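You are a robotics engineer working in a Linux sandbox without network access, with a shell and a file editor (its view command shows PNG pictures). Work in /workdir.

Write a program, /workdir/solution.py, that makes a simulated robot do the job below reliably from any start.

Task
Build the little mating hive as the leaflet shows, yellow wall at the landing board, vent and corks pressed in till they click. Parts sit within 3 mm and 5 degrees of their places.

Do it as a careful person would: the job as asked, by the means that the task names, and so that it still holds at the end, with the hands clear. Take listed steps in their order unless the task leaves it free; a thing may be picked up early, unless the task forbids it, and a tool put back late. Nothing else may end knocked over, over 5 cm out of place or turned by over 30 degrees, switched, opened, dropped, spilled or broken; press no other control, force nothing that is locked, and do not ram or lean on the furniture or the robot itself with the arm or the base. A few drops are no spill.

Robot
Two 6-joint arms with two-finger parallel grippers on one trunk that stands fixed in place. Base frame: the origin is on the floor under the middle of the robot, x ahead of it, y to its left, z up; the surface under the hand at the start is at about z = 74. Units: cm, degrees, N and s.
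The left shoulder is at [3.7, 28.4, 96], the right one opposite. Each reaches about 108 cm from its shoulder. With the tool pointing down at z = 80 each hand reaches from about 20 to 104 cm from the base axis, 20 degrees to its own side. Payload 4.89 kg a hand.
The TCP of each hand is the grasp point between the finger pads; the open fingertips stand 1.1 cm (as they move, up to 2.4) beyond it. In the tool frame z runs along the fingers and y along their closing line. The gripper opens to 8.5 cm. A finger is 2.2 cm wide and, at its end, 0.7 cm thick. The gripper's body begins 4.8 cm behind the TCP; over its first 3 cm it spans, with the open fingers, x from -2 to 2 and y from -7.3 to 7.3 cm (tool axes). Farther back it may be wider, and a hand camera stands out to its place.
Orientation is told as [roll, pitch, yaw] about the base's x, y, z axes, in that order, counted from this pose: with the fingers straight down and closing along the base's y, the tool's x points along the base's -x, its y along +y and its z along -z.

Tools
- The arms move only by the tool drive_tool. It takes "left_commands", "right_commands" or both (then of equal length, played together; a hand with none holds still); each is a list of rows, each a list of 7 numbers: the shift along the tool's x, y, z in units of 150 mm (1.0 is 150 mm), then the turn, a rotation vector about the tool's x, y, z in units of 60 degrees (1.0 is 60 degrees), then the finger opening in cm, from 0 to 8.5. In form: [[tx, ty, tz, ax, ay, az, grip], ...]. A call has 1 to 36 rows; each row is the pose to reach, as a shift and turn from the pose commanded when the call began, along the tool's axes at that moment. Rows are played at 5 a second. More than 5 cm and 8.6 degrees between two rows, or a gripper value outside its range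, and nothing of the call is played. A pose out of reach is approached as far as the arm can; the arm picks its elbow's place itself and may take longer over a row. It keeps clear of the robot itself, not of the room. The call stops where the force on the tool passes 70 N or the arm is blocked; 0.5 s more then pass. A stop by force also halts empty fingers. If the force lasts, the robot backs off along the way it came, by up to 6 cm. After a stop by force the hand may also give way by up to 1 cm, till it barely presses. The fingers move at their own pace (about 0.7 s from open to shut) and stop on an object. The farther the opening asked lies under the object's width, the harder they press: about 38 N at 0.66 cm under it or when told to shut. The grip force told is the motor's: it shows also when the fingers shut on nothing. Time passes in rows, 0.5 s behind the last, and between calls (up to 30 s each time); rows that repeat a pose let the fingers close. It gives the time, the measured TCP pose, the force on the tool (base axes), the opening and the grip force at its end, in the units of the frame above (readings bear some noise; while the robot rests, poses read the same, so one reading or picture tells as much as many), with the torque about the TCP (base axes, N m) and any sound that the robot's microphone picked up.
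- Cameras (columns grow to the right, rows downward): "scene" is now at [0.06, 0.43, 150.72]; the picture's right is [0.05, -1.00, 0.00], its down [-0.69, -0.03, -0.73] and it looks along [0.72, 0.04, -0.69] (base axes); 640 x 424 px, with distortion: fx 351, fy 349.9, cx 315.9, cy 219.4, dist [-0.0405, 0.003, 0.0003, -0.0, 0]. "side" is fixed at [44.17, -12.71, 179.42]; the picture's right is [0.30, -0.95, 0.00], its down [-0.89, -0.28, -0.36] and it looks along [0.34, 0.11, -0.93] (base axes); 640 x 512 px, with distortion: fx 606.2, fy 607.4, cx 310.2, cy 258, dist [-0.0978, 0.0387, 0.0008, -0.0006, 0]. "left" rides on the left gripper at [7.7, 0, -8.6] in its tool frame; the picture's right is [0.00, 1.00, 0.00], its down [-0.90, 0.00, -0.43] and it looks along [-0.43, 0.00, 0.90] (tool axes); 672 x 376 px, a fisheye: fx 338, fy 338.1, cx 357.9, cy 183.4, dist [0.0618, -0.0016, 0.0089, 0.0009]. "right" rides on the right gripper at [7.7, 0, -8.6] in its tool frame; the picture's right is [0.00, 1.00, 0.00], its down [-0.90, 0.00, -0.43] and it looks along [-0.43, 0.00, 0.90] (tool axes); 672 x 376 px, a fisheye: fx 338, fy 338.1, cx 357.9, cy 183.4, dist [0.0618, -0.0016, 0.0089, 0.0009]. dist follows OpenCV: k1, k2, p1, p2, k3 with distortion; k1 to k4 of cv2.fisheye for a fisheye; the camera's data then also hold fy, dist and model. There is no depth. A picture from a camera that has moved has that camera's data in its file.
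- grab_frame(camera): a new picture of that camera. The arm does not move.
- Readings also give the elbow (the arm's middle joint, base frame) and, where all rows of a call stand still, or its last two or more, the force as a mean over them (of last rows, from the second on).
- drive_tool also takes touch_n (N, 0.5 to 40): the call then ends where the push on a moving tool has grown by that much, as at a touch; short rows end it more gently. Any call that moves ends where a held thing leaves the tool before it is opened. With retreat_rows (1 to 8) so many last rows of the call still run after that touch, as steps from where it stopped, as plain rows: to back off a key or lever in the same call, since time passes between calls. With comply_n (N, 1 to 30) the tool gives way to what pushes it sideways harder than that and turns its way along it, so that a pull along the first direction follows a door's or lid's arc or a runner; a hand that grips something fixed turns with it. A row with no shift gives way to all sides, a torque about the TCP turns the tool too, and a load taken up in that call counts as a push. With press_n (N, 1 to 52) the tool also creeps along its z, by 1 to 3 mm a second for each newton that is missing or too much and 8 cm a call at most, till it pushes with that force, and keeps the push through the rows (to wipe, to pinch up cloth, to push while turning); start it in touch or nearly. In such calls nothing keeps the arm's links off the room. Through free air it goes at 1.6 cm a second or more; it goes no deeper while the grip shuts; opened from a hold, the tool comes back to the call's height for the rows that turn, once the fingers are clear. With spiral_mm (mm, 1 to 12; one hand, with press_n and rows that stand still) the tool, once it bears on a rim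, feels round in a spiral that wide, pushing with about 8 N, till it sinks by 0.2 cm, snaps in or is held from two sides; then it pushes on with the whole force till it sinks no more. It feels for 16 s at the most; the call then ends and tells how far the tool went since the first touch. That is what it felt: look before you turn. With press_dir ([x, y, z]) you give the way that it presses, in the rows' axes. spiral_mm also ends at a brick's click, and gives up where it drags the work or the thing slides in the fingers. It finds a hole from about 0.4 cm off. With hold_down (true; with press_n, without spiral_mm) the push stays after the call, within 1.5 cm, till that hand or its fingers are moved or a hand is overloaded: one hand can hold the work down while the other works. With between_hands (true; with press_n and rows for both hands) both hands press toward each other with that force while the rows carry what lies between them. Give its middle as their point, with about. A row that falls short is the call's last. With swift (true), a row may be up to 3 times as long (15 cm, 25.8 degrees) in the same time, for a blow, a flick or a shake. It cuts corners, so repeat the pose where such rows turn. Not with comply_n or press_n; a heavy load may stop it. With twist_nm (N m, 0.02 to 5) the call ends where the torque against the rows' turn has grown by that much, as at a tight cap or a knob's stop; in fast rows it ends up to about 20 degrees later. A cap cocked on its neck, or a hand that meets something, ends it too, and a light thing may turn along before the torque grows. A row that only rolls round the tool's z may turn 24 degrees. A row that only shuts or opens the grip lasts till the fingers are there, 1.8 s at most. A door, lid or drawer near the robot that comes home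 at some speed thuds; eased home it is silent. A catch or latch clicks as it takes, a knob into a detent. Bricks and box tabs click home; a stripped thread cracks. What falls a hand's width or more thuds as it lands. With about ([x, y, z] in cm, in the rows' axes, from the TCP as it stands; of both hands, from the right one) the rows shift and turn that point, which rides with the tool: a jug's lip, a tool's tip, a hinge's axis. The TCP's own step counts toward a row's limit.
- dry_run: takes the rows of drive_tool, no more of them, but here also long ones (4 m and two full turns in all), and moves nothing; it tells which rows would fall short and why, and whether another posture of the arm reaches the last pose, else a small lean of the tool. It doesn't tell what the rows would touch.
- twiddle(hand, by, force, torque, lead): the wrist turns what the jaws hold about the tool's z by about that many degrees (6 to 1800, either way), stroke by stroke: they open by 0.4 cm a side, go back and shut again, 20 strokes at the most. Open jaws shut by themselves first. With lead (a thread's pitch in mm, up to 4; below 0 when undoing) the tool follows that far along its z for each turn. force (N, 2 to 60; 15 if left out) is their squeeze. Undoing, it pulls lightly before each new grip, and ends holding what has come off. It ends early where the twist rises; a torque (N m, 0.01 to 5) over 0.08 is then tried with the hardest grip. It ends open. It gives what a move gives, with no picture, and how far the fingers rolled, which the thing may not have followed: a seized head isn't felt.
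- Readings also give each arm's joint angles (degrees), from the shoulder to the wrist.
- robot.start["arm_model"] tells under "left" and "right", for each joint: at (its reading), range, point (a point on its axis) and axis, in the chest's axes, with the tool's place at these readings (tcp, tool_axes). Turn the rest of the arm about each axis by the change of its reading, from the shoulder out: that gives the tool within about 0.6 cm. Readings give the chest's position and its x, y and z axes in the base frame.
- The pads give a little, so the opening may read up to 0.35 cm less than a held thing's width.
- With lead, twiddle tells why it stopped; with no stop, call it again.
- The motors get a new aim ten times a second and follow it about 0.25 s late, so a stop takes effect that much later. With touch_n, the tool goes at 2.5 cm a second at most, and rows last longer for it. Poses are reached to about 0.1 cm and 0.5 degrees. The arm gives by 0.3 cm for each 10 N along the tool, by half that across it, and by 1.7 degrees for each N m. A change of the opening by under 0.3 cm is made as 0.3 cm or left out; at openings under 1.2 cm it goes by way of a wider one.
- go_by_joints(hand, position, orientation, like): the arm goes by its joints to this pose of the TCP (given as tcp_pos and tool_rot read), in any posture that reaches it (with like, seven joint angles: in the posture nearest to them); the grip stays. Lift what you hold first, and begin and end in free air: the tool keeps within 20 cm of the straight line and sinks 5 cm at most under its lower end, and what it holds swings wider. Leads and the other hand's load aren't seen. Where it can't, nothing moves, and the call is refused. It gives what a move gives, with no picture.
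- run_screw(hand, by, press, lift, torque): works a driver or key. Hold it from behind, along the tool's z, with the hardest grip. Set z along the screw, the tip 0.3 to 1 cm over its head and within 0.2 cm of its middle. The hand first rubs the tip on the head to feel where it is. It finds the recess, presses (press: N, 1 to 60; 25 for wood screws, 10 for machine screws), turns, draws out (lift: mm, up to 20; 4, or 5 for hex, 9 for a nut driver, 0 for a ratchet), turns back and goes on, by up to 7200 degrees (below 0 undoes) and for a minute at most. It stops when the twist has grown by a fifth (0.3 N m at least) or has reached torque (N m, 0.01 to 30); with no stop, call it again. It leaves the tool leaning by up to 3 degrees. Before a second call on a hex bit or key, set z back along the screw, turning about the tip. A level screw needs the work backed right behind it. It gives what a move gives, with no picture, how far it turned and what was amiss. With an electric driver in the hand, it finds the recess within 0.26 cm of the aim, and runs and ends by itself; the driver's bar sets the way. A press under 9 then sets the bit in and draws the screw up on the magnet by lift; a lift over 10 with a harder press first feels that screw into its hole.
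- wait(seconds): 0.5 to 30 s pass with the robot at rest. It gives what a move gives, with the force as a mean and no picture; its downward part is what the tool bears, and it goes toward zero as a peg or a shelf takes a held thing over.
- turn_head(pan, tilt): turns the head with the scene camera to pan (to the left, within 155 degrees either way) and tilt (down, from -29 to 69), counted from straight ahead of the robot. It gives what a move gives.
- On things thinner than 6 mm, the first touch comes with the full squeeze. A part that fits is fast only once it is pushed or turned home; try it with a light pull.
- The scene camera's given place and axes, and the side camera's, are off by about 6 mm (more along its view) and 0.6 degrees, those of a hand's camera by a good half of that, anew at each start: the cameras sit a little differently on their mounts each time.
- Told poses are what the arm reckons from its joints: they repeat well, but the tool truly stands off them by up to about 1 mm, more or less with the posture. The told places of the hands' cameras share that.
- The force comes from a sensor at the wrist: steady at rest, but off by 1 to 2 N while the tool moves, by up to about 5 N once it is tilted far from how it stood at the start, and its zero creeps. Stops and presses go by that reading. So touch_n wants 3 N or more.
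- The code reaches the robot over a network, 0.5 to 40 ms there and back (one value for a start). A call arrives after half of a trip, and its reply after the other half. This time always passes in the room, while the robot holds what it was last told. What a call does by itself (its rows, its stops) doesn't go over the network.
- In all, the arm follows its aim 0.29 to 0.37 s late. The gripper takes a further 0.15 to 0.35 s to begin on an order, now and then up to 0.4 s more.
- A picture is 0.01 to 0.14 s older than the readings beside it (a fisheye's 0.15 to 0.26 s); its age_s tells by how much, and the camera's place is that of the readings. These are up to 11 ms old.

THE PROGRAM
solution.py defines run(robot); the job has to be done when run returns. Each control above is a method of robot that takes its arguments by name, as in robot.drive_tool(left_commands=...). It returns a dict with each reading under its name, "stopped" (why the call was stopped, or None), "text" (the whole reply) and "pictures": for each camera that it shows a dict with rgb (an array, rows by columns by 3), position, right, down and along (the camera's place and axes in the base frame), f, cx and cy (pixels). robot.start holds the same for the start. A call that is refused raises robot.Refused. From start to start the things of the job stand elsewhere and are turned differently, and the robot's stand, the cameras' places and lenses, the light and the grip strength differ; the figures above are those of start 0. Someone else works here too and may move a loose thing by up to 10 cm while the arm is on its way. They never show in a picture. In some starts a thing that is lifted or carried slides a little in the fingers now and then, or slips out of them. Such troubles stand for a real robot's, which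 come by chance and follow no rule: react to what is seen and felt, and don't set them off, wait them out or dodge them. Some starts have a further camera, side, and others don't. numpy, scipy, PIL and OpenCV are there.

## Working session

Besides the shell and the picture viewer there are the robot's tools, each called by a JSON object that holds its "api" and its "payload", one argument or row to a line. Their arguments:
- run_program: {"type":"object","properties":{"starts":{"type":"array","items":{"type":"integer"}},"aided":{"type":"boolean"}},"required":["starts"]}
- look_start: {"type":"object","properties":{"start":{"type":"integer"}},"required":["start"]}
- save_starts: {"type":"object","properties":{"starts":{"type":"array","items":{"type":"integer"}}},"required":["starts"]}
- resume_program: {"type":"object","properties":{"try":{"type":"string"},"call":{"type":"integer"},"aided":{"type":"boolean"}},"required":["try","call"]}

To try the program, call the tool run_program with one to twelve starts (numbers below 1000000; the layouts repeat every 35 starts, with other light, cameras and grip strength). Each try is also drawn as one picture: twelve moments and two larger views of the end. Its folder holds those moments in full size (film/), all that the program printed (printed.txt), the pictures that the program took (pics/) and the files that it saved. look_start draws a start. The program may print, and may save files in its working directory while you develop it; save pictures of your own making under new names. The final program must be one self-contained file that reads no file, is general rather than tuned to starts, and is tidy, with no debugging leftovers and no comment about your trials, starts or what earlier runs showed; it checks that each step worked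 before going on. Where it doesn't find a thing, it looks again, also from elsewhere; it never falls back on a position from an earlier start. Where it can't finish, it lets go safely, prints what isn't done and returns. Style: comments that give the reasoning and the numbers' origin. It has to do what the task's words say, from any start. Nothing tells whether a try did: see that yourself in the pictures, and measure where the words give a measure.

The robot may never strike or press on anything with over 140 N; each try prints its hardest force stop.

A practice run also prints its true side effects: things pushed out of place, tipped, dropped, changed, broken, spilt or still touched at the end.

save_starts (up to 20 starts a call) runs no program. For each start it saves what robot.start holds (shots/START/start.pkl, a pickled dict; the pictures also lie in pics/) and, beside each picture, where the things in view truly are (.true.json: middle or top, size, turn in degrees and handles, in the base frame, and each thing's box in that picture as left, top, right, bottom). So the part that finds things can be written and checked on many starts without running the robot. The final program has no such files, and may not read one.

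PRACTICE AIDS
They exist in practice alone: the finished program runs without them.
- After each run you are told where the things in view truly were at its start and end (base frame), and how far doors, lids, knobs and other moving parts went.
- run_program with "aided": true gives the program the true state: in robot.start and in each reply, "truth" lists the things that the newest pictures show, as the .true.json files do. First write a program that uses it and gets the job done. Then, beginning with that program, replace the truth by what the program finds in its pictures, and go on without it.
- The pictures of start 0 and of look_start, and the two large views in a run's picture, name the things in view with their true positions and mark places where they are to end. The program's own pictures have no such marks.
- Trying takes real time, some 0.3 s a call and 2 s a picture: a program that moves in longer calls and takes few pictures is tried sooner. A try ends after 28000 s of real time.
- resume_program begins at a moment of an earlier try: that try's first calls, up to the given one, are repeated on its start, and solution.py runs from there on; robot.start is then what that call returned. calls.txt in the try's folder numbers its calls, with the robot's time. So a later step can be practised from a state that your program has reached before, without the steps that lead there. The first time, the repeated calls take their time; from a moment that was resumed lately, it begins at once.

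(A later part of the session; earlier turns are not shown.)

```bash
cd /workdir; cat src/30_arm.py src/40_vision.py
```

```text
# ---------------------------------------------------------------- arm and hand

DOWN = np.diag([-1., 1., -1., 1.])          # the tool's axes with roll, pitch and yaw at zero
EYE = np.array([7.7, 0., -8.6])             # the hand camera in the tool frame
SHOULDER = np.array([6., 42., 96.])         # where the left arm's first two axes cross (arm_model)
WRIST_TO_TCP, WRIST_LINK, WRIST_OFFSET = 24.2, 10.0, 12.7      # from arm_model
STRETCH = 80.0                              # upper arm and forearm make 81.7; the elbow keeps a bend
TWIST = 168.0                               # the last joint ends at 175


def tool(x, y, z, yaw=0., tilt=0.):
    """A tool pose.  A positive tilt points the fingers away from the camera's side."""
    return frame(x, y, z, yaw, -tilt) @ DOWN


def fingertip(gap):
    """How far the tips stand beyond the TCP: they swing on 5.9 cm links, from 2.4 shut to 1.1 open."""
    return np.sqrt(5.9 ** 2 - (gap / 2 - 0.5) ** 2) - 3.47


def finger_boxes(gap):
    """Pads, finger backs and links in the tool frame, measured in pictures of the other hand."""
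    inner, tip = gap / 2, fingertip(gap)
    both = dict(xs=(1,), ys=(1, -1))
    return (mirrored(-1.1, 1.1, inner, inner + 0.65, tip - 3.75, tip, **both)
            + mirrored(-0.8, 0.8, inner + 0.65, inner + 1.25, tip - 3.75, tip - 0.65, **both)
            + mirrored(-1.35, 1.35, inner + 0.1, inner + 3.0, tip - 5.5, tip - 3.5, **both))


def hand_boxes(gap):
    """The whole hand: fingers, linkage, palm, body, the plug on one side and the camera on the other."""
    return finger_boxes(gap) + [
        *mirrored(-1.9, 1.9, gap / 2, 6.0 + 0.15 * gap, -8.0, fingertip(gap) - 5.2, xs=(1,)),
        slab(2.0, 6.0 + 0.15 * gap, -10.0, -4.8), slab(3.8, 4.2, -24.0, -9.5),
        box(-5.6, -3.0, -2.0, 2.0, -12.0, -7.9), box(6.2, 9.9, -4.5, 4.5, -12.5, -8.0)]


def posture(side, poses):
    """Inverse kinematics as far as planning needs it, for one pose or many.

    Gives the distance that upper arm and forearm span, the last joint's angle, the middle of
    the wrist and the horizontal axis that the shoulder, elbow and first wrist joint share.
    """
    sign = 1 if side == 'left' else -1
    along = poses[..., :3, 2]
    wrist = poses[..., :3, 3] - WRIST_TO_TCP * along
    out = wrist - SHOULDER * [1, sign, 1]
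    azimuth = np.arctan2(out[..., 1], out[..., 0]) + sign * np.arcsin(
        WRIST_OFFSET / np.maximum(norm(out[..., :2]), WRIST_OFFSET))
    axis = np.stack([-np.sin(azimuth), np.cos(azimuth), 0 * azimuth], -1)
    link = unit(np.cross(along, axis))
    stretch = norm(out - WRIST_LINK * link + sign * WRIST_OFFSET * axis)
    back = -poses[..., :3, 0]
    twist = np.degrees(np.arctan2(dot(back, np.cross(link, along)), dot(back, link)))
    return stretch, twist, wrist - WRIST_LINK * link, sign * axis


def spare_reach(side, poses):
    """By how many cm the arm could reach farther; below 0 where a pose is out of its range."""
    stretch, twist, _, _ = posture(side, poses)
    return np.minimum(STRETCH - stretch, TWIST - abs(twist))


def arm_solids(side, pose, gap):
    """The hand and the wrist's housings (12 cm thick), which come low when the tool tilts outward."""
    _, _, wrist, axis = posture(side, pose)
    housing = frame(*wrist, yaw=np.degrees(np.arctan2(axis[1], axis[0])))
    return joined([solids(pose, hand_boxes(gap)), solids(housing, [box(-6, 18, -6, 6, -6, 6)])])


def blend(first, second, turn, count):
    """Poses along a straight line, turning about the vertical by the given angle on the way."""
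    start, end = Rotation.from_matrix(first[:3, :3]), Rotation.from_matrix(second[:3, :3])
    rest = (start.inv() * Rotation.from_euler('z', -turn, degrees=True) * end).as_rotvec()
    share = np.linspace(0, 1, count + 1)[1:, None]
    poses = np.tile(np.eye(4), (count, 1, 1))
    poses[:, :3, :3] = (Rotation.from_euler('z', share * turn, degrees=True) * start
                        * Rotation.from_rotvec(share * rest)).as_matrix()
    poses[:, :3, 3] = first[:3, 3] + share * (second[:3, 3] - first[:3, 3])
    return poses


def line(side, first, second, step=4.5):
    """Rows from one pose to another, turning the way round that the last joint allows."""
    def bearing(pose):
        _, twist, _, axis = posture(side, pose)
        forward = np.degrees(np.arctan2(axis[1], axis[0])) - (90 if side == 'left' else -90)
        return wrap(forward) + twist

    swing = (second @ inverse(first))[:3, :3]
    turn = np.degrees(np.arctan2(swing[1, 0] - swing[0, 1], swing[0, 0] + swing[1, 1]))
    turn += 360 * round((bearing(second) - bearing(first) - turn) / 360)
    lean = norm(between(frame(yaw=turn) @ first, second)[3:])
    count = max(norm(second[:3, 3] - first[:3, 3]) / step, np.hypot(turn, 1.5 * lean) / 7.5)
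    return list(blend(first, second, turn, int(count) + 1))


class Arm:
    """One arm: keeps the pose it was told to take, as the rows of a call count from there."""

    def __init__(self, robot, side):
        self.robot, self.side = robot, side
        self.note(robot.start)
        self.aim = self.pose
        self.opening = min(8.5, self.gap)
        self.mount = np.zeros(6)            # how the camera sits off its told place
        self.cast = None                    # the table's hue in this camera

    def note(self, reply):
        roll, pitch, yaw = reply[self.side + '_tool_rot']
        self.pose = frame(*reply[self.side + '_tcp_pos'], yaw, pitch, roll) @ DOWN
        self.force = np.array(reply.get(self.side + '_mean force', reply[self.side + '_contact_force']), float)
        self.torque = np.array(reply[self.side + '_wrist_torque'], float)
        self.gap = reply[self.side + '_finger_gap']
        self.stopped, self.text = reply['stopped'], reply['text']

    def play(self, poses, opening=None, **options):
        """Runs through the poses.  True if nothing stopped the arm on the way."""
        if opening is not None:
            self.opening = float(np.clip(opening, 0, 8.5))
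        while poses:
            rows = []
            for pose in poses[:36]:
                rows.append(between(self.aim, pose))
                if norm(rows[-1][3:]) > 130:                    # a rotation vector wraps at 180
                    break
            commands = [[*map(float, row[:3] / 15), *map(float, row[3:] / 60), self.opening] for row in rows]
            self.note(self.robot.drive_tool(**{self.side + '_commands': commands}, **options))
            if self.stopped or 'press_n' in options:
                self.aim = self.pose
                return not self.stopped
            self.aim, poses = poses[len(rows) - 1], poses[len(rows):]
        return True

    def move(self, pose, opening=None, step=4.5, rest=1, **options):
        return self.play(line(self.side, self.aim, pose, step) + [pose] * rest, opening, **options)

    def recount(self):
        """In free air the arm stands within 0.1 cm and 0.5 degrees of its aim.  If not, a stop has shifted the aim."""
        error = between(self.aim, self.pose)
        lost = norm(error[:3]) > 0.13 or norm(error[3:]) > 0.6
        if lost:
            self.aim = self.pose
        return lost

    def line_up(self, pose):
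        """A short, exact move in free air."""
        for _ in range(2):
            if not self.move(pose, step=2.0) or not self.recount():
                break


# ---------------------------------------------------------------- pictures

class View:
    """One picture of a hand's fisheye camera, with the tool's pose at that moment."""

    def __init__(self, arm, picture):
        self.arm, self.tool, self.gap, self.picture = arm, arm.pose, arm.gap, picture
        self.image = cv2.GaussianBlur(picture['rgb'].astype(np.float32), (0, 0), 0.6)
        self.told = frame(*picture['position'])
        axes = np.stack([picture['right'], picture['down'], picture['along']], 1)
        self.told[:3, :3] = Rotation.from_matrix(axes).as_matrix()

    def camera(self):
        return self.told @ screw(self.arm.mount)

    def pixels(self, points):
        """Projects points that are given in the camera's frame."""
        lens = self.picture
        radius = np.maximum(norm(points[..., :2]), 1e-9)
        angle = np.arctan2(radius, points[..., 2])
        scale = angle * np.polyval([*lens['dist'][::-1], 1], angle ** 2) / radius
        return points[..., :2] * scale[..., None] * [lens['f'], lens['fy']] + [lens['cx'], lens['cy']]

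    def project(self, points):
        return self.pixels(carry(inverse(self.camera()), points))

    def inside(self, pixels, margin=6):
        return ((pixels > margin) & (pixels < np.array(self.image.shape[1::-1]) - 1 - margin)).all(-1)

    def hand(self):
        return solids(self.tool, hand_boxes(self.gap)[:-1])

    def depth_map(self, rows):
        """For each pixel, the distance to the nearest of the solids, their outlines widened by a few pixels."""
        lens, (height, width) = self.picture, self.image.shape[:2]
        pixels = np.stack(np.meshgrid(np.arange(1, width, 3), np.arange(1, height, 3)), -1)
        flat = (pixels - [lens['cx'], lens['cy']]) / [lens['f'], lens['fy']]
        angle = norm(flat)
        for _ in range(5):
            angle = norm(flat) / np.polyval([*lens['dist'][::-1], 1], angle ** 2)
        rays = np.dstack([unit(flat) * np.sin(angle)[..., None], np.cos(angle)]).reshape(-1, 3)
        found = depths(self.camera()[:3, 3], rays @ self.camera()[:3, :3].T, rows).reshape(angle.shape)
        return cv2.resize(cv2.erode(found.astype(np.float32), np.ones((3, 3))), (width, height), interpolation=cv2.INTER_NEAREST)


def sample(image, pixels, method=cv2.INTER_LINEAR):
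    return cv2.remap(image, pixels.astype(np.float32), None, method)


def visible_edges(view, part, others):
    """The edge samples of a part that the view shows, each with a weight."""
    pose, eye = part.seen_from(view), view.camera()[:3, 3]
    place, along, one, other = part.shape.edges.transpose(1, 0, 2)
    to_eye = unit(carry(inverse(pose), eye) - place)
    facing = np.stack([dot(to_eye, one), dot(to_eye, other)])
    points = carry(pose, place)
    index = np.nonzero((facing.max(0) > 0.1) & (abs(dot(to_eye, along)) < 0.93) & view.inside(view.project(points)))[0]
    outside = carry(pose, place + 0.07 * (one + other))
    index = index[~hidden(eye, outside[index], joined([solids(pose, part.shape.opaque), others]))]
    # An outline shows better than a crease between two faces of one colour.
    return part.shape.edges[index], np.where(facing.min(0)[index] < 0, 1.0, 0.5)


def measure_edges(view, pose, edges, reach):
    """Looks across each edge sample for the nearest clear change of colour, up to reach pixels away.

    Gives the offsets found, their contrasts, the samples' places in the camera's frame and by how
    many pixels an offset changes for each cm that such a place moves.
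    """
    relative = inverse(view.camera()) @ pose
    place = carry(relative, edges[:, 0] - 0.015 * (edges[:, 2] + edges[:, 3]))     # the edges are a little rounded
    along = edges[:, 1] @ relative[:3, :3].T
    across = unit(np.cross(place, along))
    pixel = view.pixels(place)
    tangent = unit(view.pixels(place + 0.01 * along) - pixel)
    normal = tangent[:, ::-1] * [1, -1]
    slope = across * dot(view.pixels(place + 0.01 * across) - pixel, normal)[:, None] / 0.01
    steps = np.arange(-reach - 1, reach + 1.01, 0.5)
    track = pixel[:, None] + steps[:, None] * normal[:, None]
    profile = sum(sample(view.image, track + k * tangent[:, None], cv2.INTER_CUBIC) for k in (-1.5, 0, 1.5)) / 3
    change = np.sqrt(np.mean((profile[:, 2:] - profile[:, :-2]) ** 2, 2))
    before, here, after = change[:, :-2], change[:, 1:-1], change[:, 2:]
    peaks = np.where((here > before) & (here >= after), here, 0)
    best = (np.arange(len(pixel)), (peaks * np.exp(-(steps[2:-2] / reach) ** 2)).argmax(1))
    offset = steps[2:-2][best[1]] + np.clip(
        0.25 * (before - after)[best] / np.minimum((before - 2 * here + after)[best], -1e-6), -0.25, 0.25)
    return offset, peaks[best], place, slope


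def doubt(*sizes, about=np.eye(4)):
    """How far off a pose may be: three shifts and three turns, along the axes of a frame within the part."""
    axes, lever = about[:3, :3], np.radians(np.cross(about[:3, 3], about[:3, :3].T).T)
    return np.block([[axes, lever], [0 * axes, axes]]) * sizes


STANDING = doubt(0.7, 0.7, 0.05, 0.05, 0.05, 5.0)
EXACT = doubt(*[0.005] * 6)
MOUNT_DOUBT = doubt(0.3, 0.3, 0.3, 0.25, 0.25, 0.25)        # a camera on its mount, as the task gives it


def fit(views, doubts, scenery, arms=(), reaches=(6, 4, 2.5, 1.5), means=None):
    """Moves parts until their edges lie on the pictures' edges: robust least squares, coarse to fine.

    doubts maps each part to how far off its present pose (or the one in means) may be.  scenery(view, part)
    gives the solids that may hide it.  The camera mounts of the given arms are fitted along with the parts.
    """
    parts = list(doubts)
    starts = means or [part.pose for part in parts]
    spreads = block_diag(*doubts.values(), *[MOUNT_DOUBT] * len(arms))
    prior = inverse(spreads @ spreads.T)
    sights = []
    for view, (slot, part) in itertools.product(views, enumerate(parts)):
        if part.arm in (None, view.arm):
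            edges, weights = visible_edges(view, part, scenery(view, part))
            if len(edges):
                sights.append((view, slot, edges, weights))
    if not sights:
        for part in parts:
            part.support = part.hits = 0.0
        return
    for reach in reaches:
        terms = []
        for view, slot, edges, weights in sights:
            pose = parts[slot].seen_from(view)
            offset, contrast, place, slope = measure_edges(view, pose, edges, reach)
            own = slope @ (inverse(view.camera()) @ pose)[:3, :3]
            rows, columns = np.hstack([own, np.radians(np.cross(edges[:, 0], own))]), np.arange(6) + 6 * slot
            if view.arm in arms:
                rows = np.hstack([rows, -slope, -np.radians(np.cross(place, slope))])
                columns = np.r_[columns, np.arange(6) + 6 * (len(parts) + arms.index(view.arm))]
            terms.append((rows, columns, offset, weights * np.clip((contrast - 2) / 12, 0, 1)))
        moved = np.concatenate([between(start, part.pose) for start, part in zip(starts, parts)] + [arm.mount for arm in arms])
        step = np.zeros(len(prior))
        for _ in range(6):
            normal, pull = prior.copy(), -prior @ moved
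            for rows, columns, offset, weight in terms:
                weighted = rows.T * weight / (1 + ((offset - rows @ step[columns]) / (0.3 * reach)) ** 2)
                normal[np.ix_(columns, columns)] += weighted @ rows
                pull[columns] += weighted @ offset
            step = np.linalg.solve(normal, pull)
        for part, motion in zip(parts, step.reshape(-1, 6)):
            part.pose = part.pose @ screw(motion)
        for arm, motion in zip(arms, step.reshape(-1, 6)[len(parts):]):
            arm.mount = arm.mount + motion
    found, expected = np.zeros((2, len(parts)))
    for (_, slot, _, weights), (rows, columns, offset, weight) in zip(sights, terms):
        found[slot] += weight @ np.exp(-(offset - rows @ step[columns]) ** 2)
        expected[slot] += weights.sum()
    for part, hits, total in zip(parts, found, expected):
        part.support, part.hits = hits / (total + 10), hits             # a handful of samples proves nothing
```

```bash
cd /workdir; cat src/50_finding.py src/60_bench.py
```

```text
# ---------------------------------------------------------------- finding things

def pads(arm, gap):
    """The open pads as a part: those of their edges that stand out clearly in the arm's own camera."""
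    inner, tip = gap / 2 - 0.045, fingertip(gap) + 0.055
    shape = Shape(mirrored(-1.1, 1.1, inner, inner + 0.69, tip - 3.85, tip, xs=(1,)), spacing=0.15)
    (x, y, z), way = shape.edges[:, 0].T, abs(shape.edges[:, 1]).argmax(1)
    inside = abs(y) < inner + 0.1
    shape.edges = shape.edges[(way == 2) & (z < tip - 0.45) & ((x < 0) == inside)
                              | (way == 0) & (abs(x) < 0.6) & (z > tip - 0.1) & inside
                              | (way == 1) & (x > 0) & (z < tip - 1) & ~inside]
    return Part('pads', np.eye(4), shape, arm)


def slants(image, blur):
    """The direction of the colour change at each pixel as cosine and sine of twice its angle.

    Their length levels off at 1 for clear edges, so that no single strong edge outweighs the rest.
    """
    across, down = (cv2.Sobel(image, cv2.CV_32F, *order, scale=1 / 8) for order in ((1, 0), (0, 1)))
    parts = cv2.GaussianBlur(np.dstack([dot(across, across) - dot(down, down), 2 * dot(across, down)]), (0, 0), blur)
    return parts / (norm(parts) + 100)[..., None]


def contrasts(view, directions, poses, edges):
    """For each pose of a body, at how many of its edge samples the colour changes right across the edge."""
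    relative = inverse(view.camera()) @ poses
    place = edges[:, 0] @ relative[:, :3, :3].transpose(0, 2, 1) + relative[:, None, :3, 3]
    pixel = view.pixels(place)
    tangent = unit(view.pixels(place + 0.01 * edges[:, 1] @ relative[:, :3, :3].transpose(0, 2, 1)) - pixel)
    seen = sample(directions, pixel)
    return -np.sum(seen[..., 0] * (tangent[..., 0] ** 2 - tangent[..., 1] ** 2) + seen[..., 1] * 2 * tangent.prod(-1), 1)


def locate(views, part, spread, scenery):
    """Like fit, for one part that may be farther off than its edges lie apart: tries many poses first."""
    motions = np.random.default_rng(0).uniform(-1, 1, (4000, 6)) @ spread.T
    poses = np.tile(np.eye(4), (len(motions), 1, 1))
    poses[:, :3, :3], poses[:, :3, 3] = Rotation.from_rotvec(motions[:, 3:], degrees=True).as_matrix(), motions[:, :3]
    scores = np.zeros(len(poses))
    for view in views:
        edges, _ = visible_edges(view, part, scenery(view, part))
        if len(edges):
            stride = 1 + len(edges) * len(views) // 200
            scores += stride * contrasts(view, slants(view.image, 1.5), part.seen_from(view) @ poses, edges[::stride])
    start, results = part.pose, []
    for pose in [np.eye(4), *poses[np.argsort(-scores)[:4]]]:
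        part.pose = start @ pose
        fit(views, {part: spread}, scenery, means=[start])
        results.append((part.support, part.hits, part.pose))
    part.support, part.hits, part.pose = max(results, key=lambda result: result[0] * result[1])


def find_mount(arm, views):
    """Finds how the camera sits on its mount from where its own fingers show.

    The fingers stand still in all pictures, so the mean picture shows them against a blur.
    """
    fingers, steps = pads(arm, views[0].gap), np.arange(-1.1, 1.11, 0.1)
    shifts = np.array(list(itertools.product(steps, repeat=3)))
    poses = shifted(np.tile(views[0].tool, (len(shifts), 1, 1)), -shifts @ views[0].told[:3, :3].T)
    arm.mount = np.zeros(6)
    scores = contrasts(views[0], slants(np.mean([view.image for view in views], 0), 1.0), poses, fingers.shape.edges)
    arm.mount[:3] = shifts[scores.argmax()]
    fit(views, {fingers: EXACT}, lambda view, part: joined([]), [arm], reaches=(3, 2, 1.5))
    return fingers


# Ranges of log(red / green) and log(green / blue), both counted from the table's, and of brightness.
COLOURS = {
    'table': ((-0.08, 0.2), (-0.1, 0.2), (40, 145)), 'pale': ((-0.5, -0.07), (-0.5, 0.1), (110, 255)),
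    'yellow': ((-0.45, 0.05), (0.18, 2.0), (90, 255)), 'green': ((-1.3, -0.5), (-0.25, 0.4), (30, 255)),
    'blue': ((-1.2, -0.35), (-1.2, -0.5), (30, 255)),
}
PAINT = {'yellow wall': 'yellow', 'excluder': 'green', 'vent': 'blue'}      # all other parts are pale on top
CELL = 0.3                                  # a chart's cell


def hues(image):
    return -np.diff(np.log(image + 8), axis=-1)


def find_cast(views):
    """The table's hue in a camera: it is the brown that fills most of a picture from above."""
    pixels = np.vstack([view.image[::4, ::4].reshape(-1, 3) for view in views])
    brown = ((hues(pixels) > 0.15) & (hues(pixels) < 0.7)).all(1) & (pixels.mean(1) < 140)
    return np.median(hues(pixels[brown]), 0)


def likeness(image, colour, cast):
    """1 where a pixel has the colour, fading to 0 just outside its ranges."""
    values = *np.moveaxis(hues(image) - cast, -1, 0), image.mean(-1)
    beyond = [np.maximum(low - value, value - high) / soft
              for value, (low, high), soft in zip(values, COLOURS[colour], (0.06, 0.15, 30))]
    return np.clip(1 - np.max(beyond, 0), 0, 1)


class Chart:
    """What some views show on level planes.  What truly lies in a plane shows alike in all of them."""

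    def __init__(self, views, low, high, covers):
        self.views = views
        self.cells = np.stack(np.meshgrid(*(np.arange(a, b, CELL) for a, b in zip(low, high))), -1)
        self.depth_maps = [view.depth_map(covers(view)) for view in views]
        self.layers = {}

    def projections(self, height):
        """Each view's picture laid onto the plane, with a weight that prefers near, steep views."""
        points = np.dstack([self.cells, np.full(self.cells.shape[:2], height)])
        for view, depth_map in zip(self.views, self.depth_maps):
            pixels, sight = view.project(points), view.camera()[:3, 3] - points
            clear = view.inside(pixels) & (sample(depth_map, pixels, cv2.INTER_NEAREST) > norm(sight) - 0.4)
            weight = clear * np.clip(unit(sight)[..., 2] * 25 / norm(sight), 0, 1) ** 2
            yield view, sample(cv2.GaussianBlur(view.image, (0, 0), 0.8), pixels), weight.astype(np.float32)

    def layer(self, height, colour):
        """Edge directions (two channels) and the colour's likeness in one plane."""
        key = round(height, 1), colour
        if key not in self.layers:
            total, weights = 0, 0.02
            for view, image, weight in self.projections(height):
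                total = total + np.dstack([slants(image, 0.6), likeness(image, colour, view.arm.cast)]) * weight[..., None]
                weights = weights + weight
            self.layers[key] = np.ascontiguousarray(np.moveaxis(total, -1, 0) / weights, np.float32)
        return self.layers[key]

    def candidates(self, shape, colour, rest):
        """Scores and poses at which a shape's upper faces fit, best first.  rest is its pose at x = y = yaw = 0."""
        place = carry(rest, shape.edges[:, 0])
        along, one, other = (shape.edges[:, k] @ rest[:3, :3].T for k in (1, 2, 3))
        upper = np.nonzero((np.maximum(one[:, 2], other[:, 2]) > 0.9)
                           & ~hidden(np.array([0, 0, 1e3]), place + 0.07 * (one + other), solids(rest, shape.opaque)))[0]
        upper = upper[np.unique(np.linspace(0, len(upper) - 1, 70).astype(int))]
        place, along, outward = place[upper], along[upper], (one + other)[upper]
        radius = norm(place[:, :2]).max()
        border = int((radius + 2) / CELL) + 2
        layers = {z: np.pad(self.layer(z, tint), ((0, 0), (border, border), (border, border)))
                  for z, tint in [(z, colour) for z in np.unique(place[:, 2].round(1))] + [(TABLE, 'table')]}
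        rows, columns = self.cells.shape[:2]

        def window(point, channel):
            column, row = np.round(point[:2] / CELL).astype(int) + border
            return layers[point[2].round(1)][channel, row:row + rows, column:column + columns]

        # Much looks like a small part; the true one has the table round it.
        ring = [carry(frame(z=TABLE, yaw=angle), [radius + 1.5, 0, 0]) for angle in range(0, 360, 20)]
        apart = 0.3 + 0.7 * np.mean([window(point, 2) for point in ring], 0) if radius < 4 else 1
        found = []
        # Neighbouring yaws move the part's far end by two cells; a round part needs one yaw.
        yaws = 1 if shape.round and rest[2, 2] > 0.9 else max(72, int(np.pi * radius / CELL))
        for yaw in np.linspace(0, 360, yaws, endpoint=False):
            turn = frame(yaw=yaw)
            edge, tint = np.zeros((2, rows, columns), np.float32)
            for point, way, out in zip(carry(turn, place), carry(turn, along), carry(turn, outward)):
                cv2.scaleAdd(window(point, 0), way[1] ** 2 - way[0] ** 2, edge, edge)
                cv2.scaleAdd(window(point, 1), -2 * way[0] * way[1], edge, edge)
                tint += window(point - out * [0.25, 0.25, 0], 2)
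            score = apart * edge * tint / len(place) ** 2
            peaks = np.argwhere((score == cv2.dilate(score, np.ones((5, 5)))) & (score > 0.4 * score.max()) & (score > 0.03))
            found += [(score[row, column], *self.cells[row, column], yaw) for row, column in peaks]
        tried = []
        for score, x, y, yaw in sorted(found, reverse=True)[:3000]:
            if all(np.hypot(x - a, y - b) > 1.5 or abs(wrap(yaw - c)) > 25 for a, b, c in tried):
                tried.append((x, y, yaw))
                yield score, frame(x, y, 0, yaw) @ rest


# ---------------------------------------------------------------- what stands on the table

# The leaflet's parts, those first that are hardest to mistake for another.
BILL = ['roof', 'floor', 'crown board', 'feeder', 'yellow wall', 'excluder', *['frame'] * 4, 'white wall',
        'end wall', 'end wall', 'gate', 'vent', 'cork', 'cork']
AREA = (45, -70), (112, 85)                 # the part of the room that the hands can work in


def rest_pose(name):
    return frame(z=TABLE - (RACKS[name][0][0][2] if name in RACKS else 0))


class Bench:
    """The parts, their racks and whatever else is in the way."""

    def __init__(self):
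        self.parts, self.racks = [], {}
        self.foreign = joined([])
        self.margins = np.full((1, 1), np.inf)      # how far each cell of the area lies inside the table's edge

    def named(self, name):
        return [part for part in self.parts if part.name == name]

    def standing(self, but=(), core=False):
        """The solids of the racks and of the parts that no hand holds."""
        return joined([solids(part.pose, part.shape.opaque if core else part.shape.boxes)
                       for part in self.parts if not part.arm and part not in but] + list(self.racks.values()))

    def obstacles(self, but=()):
        top = solids(np.eye(4), [[[*AREA[0], TABLE - 5], [*AREA[1], TABLE]]])
        return joined([self.standing(but), self.foreign, top])

    def covers(self, view, but=()):
        return joined([view.hand()] + [solids(part.seen_from(view), part.shape.opaque)
                                       for part in self.parts if part.arm is view.arm and part not in but])

    def scenery(self, view, part):
        """What may hide a part in a view."""
        if part.name == 'pads':
            return joined([])
        return joined([self.covers(view, [part]), self.standing([part], core=True)])

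    def chart(self, views, area=AREA, but=()):
        return Chart(views, *area, lambda view: joined([self.covers(view), self.standing(but, core=True)]))

    def find(self, name, shape, chart, rest, but=()):
        """The best place for such a part that no known part takes, or None if nothing looks like it."""
        taken = self.standing(but, core=True)

        def scenery(view, part):
            rack = solids(part.pose, RACKS[name] if name in RACKS and rest[2, 2] > 0.9 else [])
            return joined([self.covers(view), taken, rack])

        vacant = (found for found in chart.candidates(shape, PAINT.get(name, 'pale'), rest)
                  if self.room(found[1][:2, 3]) > 1 and clearance(solids(found[1], shape.opaque), taken) > -0.3)
        merits = {}
        for score, pose in itertools.islice(vacant, 16):
            part = Part(name, pose, shape)
            fit(chart.views, {part: STANDING}, scenery)
            LOG.append('%d/%d/%d'%(100*score,100*part.support,part.hits))
            # Half of a long wall's upper edges are those of its notches, which show little contrast.
            if score * part.support > (0.1 if name in ('yellow wall', 'white wall') else 0.22):
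                merits[part] = score * part.support * part.hits ** 0.5
        best = max(merits, key=merits.get, default=None)
        if best:
            locate(chart.views, best, STANDING, scenery)
        return best if best and best.support > 0.4 else None

    def missing(self):
        return [name for index, name in enumerate(BILL) if BILL[:index].count(name) >= len(self.named(name))]

    def take_stock(self, views, fingers):
        """Finds the parts that are still missing, and fits all parts and the cameras' mounts together.

        Large parts come first: they tell the mounts' turn and what is hidden, which sharpens the chart for the rest.
        """
        for wanted in (BILL[:4], BILL[:13], BILL):
            chart = self.chart(views)
            for name in filter(wanted.__contains__, self.missing()):
                LOG.append('\n'+name)
                part = self.find(name, SHAPES[name], chart, rest_pose(name))
                if part:
                    self.parts.append(part)
                    if name in RACKS:
                        self.racks[part] = solids(part.pose, RACKS[name])
            doubts = {**{part: STANDING for part in self.parts}, **{part: EXACT for part in fingers}}
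            fit(views, doubts, self.scenery, [part.arm for part in fingers], reaches=(5, 3, 2, 1.5, 1.5))
            self.map_table(self.chart(views))

    def map_table(self, chart):
        """Maps the table, and what stands on it that is no known part."""
        votes, sights = 0, 0
        for view, image, weight in chart.projections(TABLE):
            votes, sights = votes + weight * likeness(image, 'table', view.arm.cast), sights + weight
        seen, share = sights > 0.02, votes / (sights + 1e-6)
        # The table is the convex outline of the largest patch that the views agree on and of the parts.
        agreed = cv2.morphologyEx(np.uint8(seen & (share > 0.6)), cv2.MORPH_OPEN, np.ones((5, 5)))
        patch = max(cv2.findContours(agreed, cv2.RETR_EXTERNAL, cv2.CHAIN_APPROX_SIMPLE)[0], key=cv2.contourArea)[:, 0]
        corners = [carry(part.pose, list(itertools.product(*zip(part.shape.low, part.shape.high)))) for part in self.parts]
        outline = np.vstack([patch, *[(points[:, :2] - AREA[0]) / CELL for points in corners]])
        table = cv2.fillConvexPoly(np.zeros_like(agreed), cv2.convexHull(outline.astype(np.int32)), 1)
        strange = cv2.morphologyEx(np.uint8(seen & (share < 0.15)) & table, cv2.MORPH_OPEN, np.ones((5, 5)))
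        self.margins = cv2.distanceTransform(table, cv2.DIST_L2, 5) * CELL
        # Each foreign thing counts as twice as tall as it is wide, up to the leaflets' 28 cm, in strips 3 cm wide.
        count, labels, stats, _ = cv2.connectedComponentsWithStats(strange)
        blocks = []
        for label, row in itertools.product(range(1, count), range(0, len(labels), 10)):
            cells = chart.cells[row:row + 10][labels[row:row + 10] == label]
            height = min(28, 2 * CELL * np.sqrt(stats[label, cv2.CC_STAT_AREA]))
            if len(cells):
                blocks.append([[*cells.min(0), TABLE], [*cells.max(0), TABLE + height]])
        self.foreign = solids(np.eye(4), blocks)

    def room(self, points):
        """How far points lie inside the table's edge."""
        cell = np.clip((np.asarray(points)[..., :2] - AREA[0]) / CELL, 0, np.array(self.margins.shape[::-1]) - 1).astype(int)
        return self.margins[cell[..., 1], cell[..., 0]]
```

```bash
cd /workdir; cat src/70_planning.py
```

```text
# ---------------------------------------------------------------- planning

SIDES = ('left', 'right')
PARKED = {'left': tool(38, 54, 108), 'right': tool(38, -54, 108)}

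# How each part is held: its width there, the opening on the way in and on letting go, the lowest
# height that the pads may reach, and the places (x, y) and tool yaws to choose from.  The depths
# follow from the room beside the part in its rack and in the hive.
ACROSS, ALONG, ANY = (0, 180), (90, -90), range(0, 360, 30)
HOLDS = {
    'floor': (2.25, 4.4, 4.4, 10.6, [(x, y) for x in (-10.475, 10.475) for y in (-5.675, 5.675)], ALONG),
    'vent': (1.6, 3.8, 3.0, 1.0, [(0, 0)], ANY),
    'end wall': (1.0, 3.0, 2.6, 6.4, [(0, 0), (-2, 0), (2, 0)], ACROSS),
    'yellow wall': (1.0, 3.0, 2.6, 6.4, [(0, 0), (-3.5, 0), (3.5, 0)], ACROSS),
    'white wall': (1.0, 3.0, 2.6, 6.4, [(0, 0), (-3.5, 0), (3.5, 0)], ACROSS),
    'gate': (5.4, 7.0, 6.2, 3.7, [(0, 0)], ALONG),
    'feeder': (1.0, 2.4, 1.8, 8.2, [(0, 0)], ACROSS),
    'excluder': (0.6, 2.8, 1.3, 8.35, [(0, 0), (-2, 0), (2, 0)], ACROSS),
    'frame': (1.7, 2.6, 2.1, 7.4, [(0, 0), (-2, 0), (2, 0)], ACROSS),
    'crown board': (1.6, 3.8, 3.0, 0.85, [(0, 0), (0, -2.5), (0, 2.5)], ALONG),
    'cork': (3.0, 5.2, 4.2, 0.72, [(0, 0)], ANY),
    'roof': (1.7, 3.9, 3.2, 3.95, [(0, 0), (-2, 0), (2, 0)], ACROSS),
}
# Where the fingers have no room at the very end, a part that is guided by then is let go a little early.
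DROPS = {'frame': (0, 0.25, 0.5), 'excluder': (0, 0.25, 0.5), 'gate': (0, 0.6, 1.2, 1.8)}


class Grip:
    """A way to hold a part: the tool's pose in the part's frame, and the openings that go with it."""

    def __init__(self, pose, width, opening, release, cost):
        self.pose, self.width, self.opening, self.release, self.cost = pose, width, opening, release, cost


@functools.cache
def grips(name):
    """All ways to hold a part.  A tilt about the closing line lengthens the reach, but upright is best."""
    width, opening, release, lowest, places, yaws = HOLDS[name]
    found = []
    for (x, y), yaw, tilt in itertools.product(places, yaws, (17,) if name == 'gate' else (0, 15, -15, 30, -30, 45, -45)):
        tips = tool(x, y, lowest + 1.1 * abs(np.sin(np.radians(tilt))), yaw, tilt)
        if name == 'gate':
            # No finger fits between gate and wall: the pads take its edges, flush with its inner face.
            tips = tips @ frame(x=1.1 - 0.13)
        pose = tips @ frame(z=-fingertip(width))
        body = np.array(hand_boxes(opening)[2:])
        if clearance(solids(pose, body), solids(np.eye(4), SHAPES[name].boxes)) > 0.02:
            off_middle = 0 if name == 'floor' else np.hypot(x, y)
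            found.append(Grip(pose, width, opening, release, (tilt / 20) ** 2 + 0.3 * off_middle))
    return found


def turns(name):
    """The turns about the vertical that leave a part the same."""
    yaws = ANY if SHAPES[name].round else (0,) if name in ('floor', 'yellow wall', 'white wall') else ACROSS
    return np.array([frame(yaw=yaw) for yaw in yaws])


def strain(side, poses, height):
    """A cost for reaching poses and the ones so much higher: 0 when easy, infinite when out of reach."""
    spare = np.minimum(spare_reach(side, poses), spare_reach(side, raised(poses, height)))
    return np.where(spare > 0, np.maximum(0, 1 - spare / 4), np.inf)


def lift_for(part):
    """How far a part has to rise straight up to be out of its rack."""
    return max(3.0, RACKS[part.name][0][1][2] + 1.3) if part.name in RACKS else 3.0


def hover_for(name, seat):
    """How far over its seat a part is lined up."""
    return ENTRIES[name][0] + 1.6 - seat[2, 3]


def hand_room(side, pose, gap, obstacles, height):
    """The least room round a hand that comes straight down to a pose from so much higher."""
    return min(clearance(arm_solids(side, raised(pose, step), gap), obstacles) for step in np.linspace(0, height, 4))


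class Plan:
    """Which arm takes a part how, and where the part ends."""

    def __init__(self, side, grip, turn, drop, cost):
        self.side, self.grip, self.turn, self.drop, self.cost = side, grip, turn, drop, cost


def takings(part, obstacles):
    """The arms and grips with which a part can be taken where it stands, with their costs."""
    options = []
    for side, grip in itertools.product(SIDES, grips(part.name)):
        pose = part.pose @ grip.pose
        cost = grip.cost + strain(side, pose, max(lift_for(part), 5.0))
        if cost < np.inf:
            room = hand_room(side, pose, grip.opening, obstacles, 6.0)
            if room > 0.08:
                options.append((cost + max(0, 0.5 - room), side, grip))
    return options


def plans(part, target, hover, obstacles, options=None):
    """Ways to bring a part to a target, the best first."""
    variants, ranked = turns(part.name), []
    for cost, side, grip in takings(part, obstacles) if options is None else options:
        ends = target @ variants @ grip.pose
        swing = 1 - ends[:, :3, 1] @ (part.pose @ grip.pose)[:3, 1]
        costs = cost + strain(side, ends, hover + 1) + 0.1 * swing + abs(posture(side, ends)[1]) / 600
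        ranked += [(total, side, grip, turn) for total, turn in zip(costs, variants) if total < np.inf]
    ranked.sort(key=lambda option: option[0])
    for batch in range(0, len(ranked), 60):
        found = []
        for cost, side, grip, turn in ranked[batch:batch + 60]:
            for drop in DROPS.get(part.name, (0,)):
                room = hand_room(side, raised(target @ turn @ grip.pose, drop), grip.release, obstacles, hover)
                if room > 0.06:
                    found.append(Plan(side, grip, turn, drop, cost + max(0, 0.5 - room)))
                    break
        yield from sorted(found, key=lambda plan: plan.cost)


def route(side, start, goal, gap, load, obstacles, margin=1.3):
    """Rows from one pose to another that keep the hand and its load (solids in the tool frame) clear, or None.

    The way leads straight up, across and straight down; the longer ones rise higher and pull in
    toward the shoulder, where the arm has more room to turn.
    """
    def room(pose):
        carried = np.hstack([carry(pose, load[:, :3]), load[:, 3:6], (load[:, 6:].reshape(-1, 3) @ pose[:3, :3].T).reshape(-1, 9)])
        return clearance(joined([arm_solids(side, pose, gap), carried]), obstacles, margin + 0.1)

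    def corners(pose, height, pull):
        rises = [rise for rise in np.linspace(0, height - pose[2, 3], 12) if spare_reach(side, raised(pose, rise)) > 0]
        inward = unit(SHOULDER[:2] * [1, 1 if side == 'left' else -1] - pose[:2, 3])
        return [pose, raised(pose, max(rises, default=0)), shifted(pose, [*(pull * inward), height - pose[2, 3]])]

    @functools.cache
    def passable(first, second, need):
        poses = np.array(line(side, np.reshape(first, (4, 4)), np.reshape(second, (4, 4)), 2.0))
        return spare_reach(side, poses).min() > -0.5 and all(room(pose) > need for pose in poses)

    needs = [min(margin, room(start) - 0.1), margin, margin, margin, min(margin, room(goal) - 0.1)]
    pulls = (0, 7, 16, 28)
    for rise, one, other in sorted(itertools.product((0, 2, 4, 7, 10, 14, 19), pulls, pulls),
                                   key=lambda way: 2 * way[0] + way[1] + way[2]):
        height = max(start[2, 3], goal[2, 3]) + rise
        points = corners(start, height, one) + corners(goal, height, other)[::-1]
        legs = [(first, second, need) for first, second, need in zip(points, points[1:], needs)
                if norm(between(first, second)) > 1e-3]
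        if all(passable(tuple(first.ravel()), tuple(second.ravel()), need) for first, second, need in legs):
            return [pose for first, second, _ in legs for pose in line(side, first, second, 4.0) + [second]]
    return None


def footprint(rows):
    """Points 1 cm apart over the outlines of some solids, seen from above."""
    outlines = []
    for row in rows:
        ticks = [np.linspace(-half, half, int(2 * half) + 2) for half in row[3:6]]
        outlines.append(row[:3] + np.stack(np.meshgrid(*ticks), -1).reshape(-1, 3) @ row[6:].reshape(3, 3))
    return np.unique(np.vstack([np.zeros((0, 3)), *outlines])[:, :2].round(1), axis=0)


def distances(poses, shape, rows):
    """For each of many standing poses of a shape, how far it keeps from some solids, seen from above."""
    if not len(rows):
        return np.full(len(poses), np.inf)
    own = footprint(solids(np.eye(4), shape.boxes))
    points = own @ poses[:, :2, :2].transpose(0, 2, 1) + poses[:, None, :2, 3]
    return KDTree(footprint(rows)).query(points, distance_upper_bound=20)[0].min(1)


MOVABLE = ('vent', 'cork', 'feeder')        # small things that may be set aside and stand safely anywhere
ELBOW_ROOM = 4.0                            # so far a small thing must stand from others for the hand to take it


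def building_sites(bench):
    """Places for the floor from which every part can be reached, best first, each with the parts in its way.

    The racks lie within the right arm's reach and the covers within the left one's, and the floor
    mostly stands too far out for both; so it is moved to where the two arms' reaches overlap.
    """
    floor = bench.named('floor')[0]
    sites = np.array([floor.pose] + [frame(x, y, TABLE, yaw) for yaw in (-90, -80, -100, 0, 90, 180)
                                     for x in np.arange(55, 90, 1.0) for y in np.arange(-40, 40, 1.5)])
    plate = np.array([[x, y, 0, 1] for x in (-11.6, 11.6) for y in (-6.8, 6.8)])
    edge = bench.room((sites @ plate.T).transpose(0, 2, 1)).min(1)
    sites, edge = sites[edge > 0.9], edge[edge > 0.9]
    loose = [part for part in bench.parts if part.name in MOVABLE]
    apart = distances(sites, floor.shape, joined([bench.standing([floor, *loose]), bench.foreign]))
    # The hand is 15 cm wide where it takes the gate by its edges.
    usable = (apart > 1.0) & (distances(sites, floor.shape, joined([part.solids() for part in bench.named('gate')])) > 5.5)
    sites, cost = sites[usable], (np.maximum(0, 2.5 - edge) + np.maximum(0, 2.5 - apart))[usable] / 2
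    in_way = np.array([distances(sites, floor.shape, part.solids()) < ELBOW_ROOM for part in loose]).reshape(len(loose), -1)
    cost += 1.5 * in_way.sum(0)

    def easiest(options, targets, hover):
        return np.min([np.full(len(sites), np.inf)] + [(cost + strain(side, ends @ grip.pose, hover + 1))
                                                       for cost, side, grip in options for ends in targets], 0)

    moved = norm(sites[:, :2, 3] - floor.pose[:2, 3]) + abs(wrap(heading(sites) - heading(floor.pose))) / 5
    cost += np.where(moved > 0, 1 + moved / 40 + easiest(takings(floor, bench.obstacles([floor])), [sites], 10), 0)
    built = floor.shape
    options = {part: takings(part, bench.obstacles([part, floor, *loose])) for part in bench.parts if part is not floor}
    for name, seat in STEPS:
        hive, hover = solids(np.eye(4), built.boxes), hover_for(name, seat)

        @functools.cache
        def fitting(grip):
            return [seat @ turn for turn in turns(name)[::3 if SHAPES[name].round else 1]
                    if clearance(solids(raised(seat @ turn @ grip.pose, max(DROPS.get(name, (0,)))), hand_boxes(grip.release)), hive) > 0.06]

        for part in bench.named(name):
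            best = np.min([np.full(len(sites), np.inf)] + [easiest([option], [sites @ end for end in fitting(option[2])], hover)
                                                           for option in options[part]], 0)
            # A small thing can be passed from one arm to the other by way of the table.
            cost += (np.minimum(best, 3) if name in MOVABLE else best) / len(bench.named(name))
        built = built.plus(SHAPES[name], seat)
    for index in np.argsort(cost)[:np.isfinite(cost).sum()]:
        yield sites[index], [part for part, blocks in zip(loose, in_way[:, index]) if blocks], cost[index]


def spare_places(bench, part, keep_clear, sides=SIDES):
    """Free places on the table to set a small part down, best first: near, roomy and in reach of the given arms."""
    places = np.array([frame(x, y, TABLE, yaw) for yaw in ((0,) if part.shape.round else (0, 90))
                       for x in np.arange(55, 92, 1.5) for y in np.arange(-60, 70, 1.5)])
    places = places[bench.room(places[:, :2, 3]) > norm(part.shape.high[:2]) + 2]
    apart = distances(places, part.shape, joined([bench.standing([part]), bench.foreign, keep_clear]))
    cost = norm(places[:, :2, 3] - part.pose[:2, 3]) / 30 + np.where(apart > ELBOW_ROOM - 1, np.maximum(0, 7 - apart), np.inf)
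    for side in sides:
        cost += 2 * strain(side, places @ tool(0, 0, part.shape.high[2] + 2), 6)
    return places[np.argsort(cost)[:np.isfinite(cost).sum()]]
```

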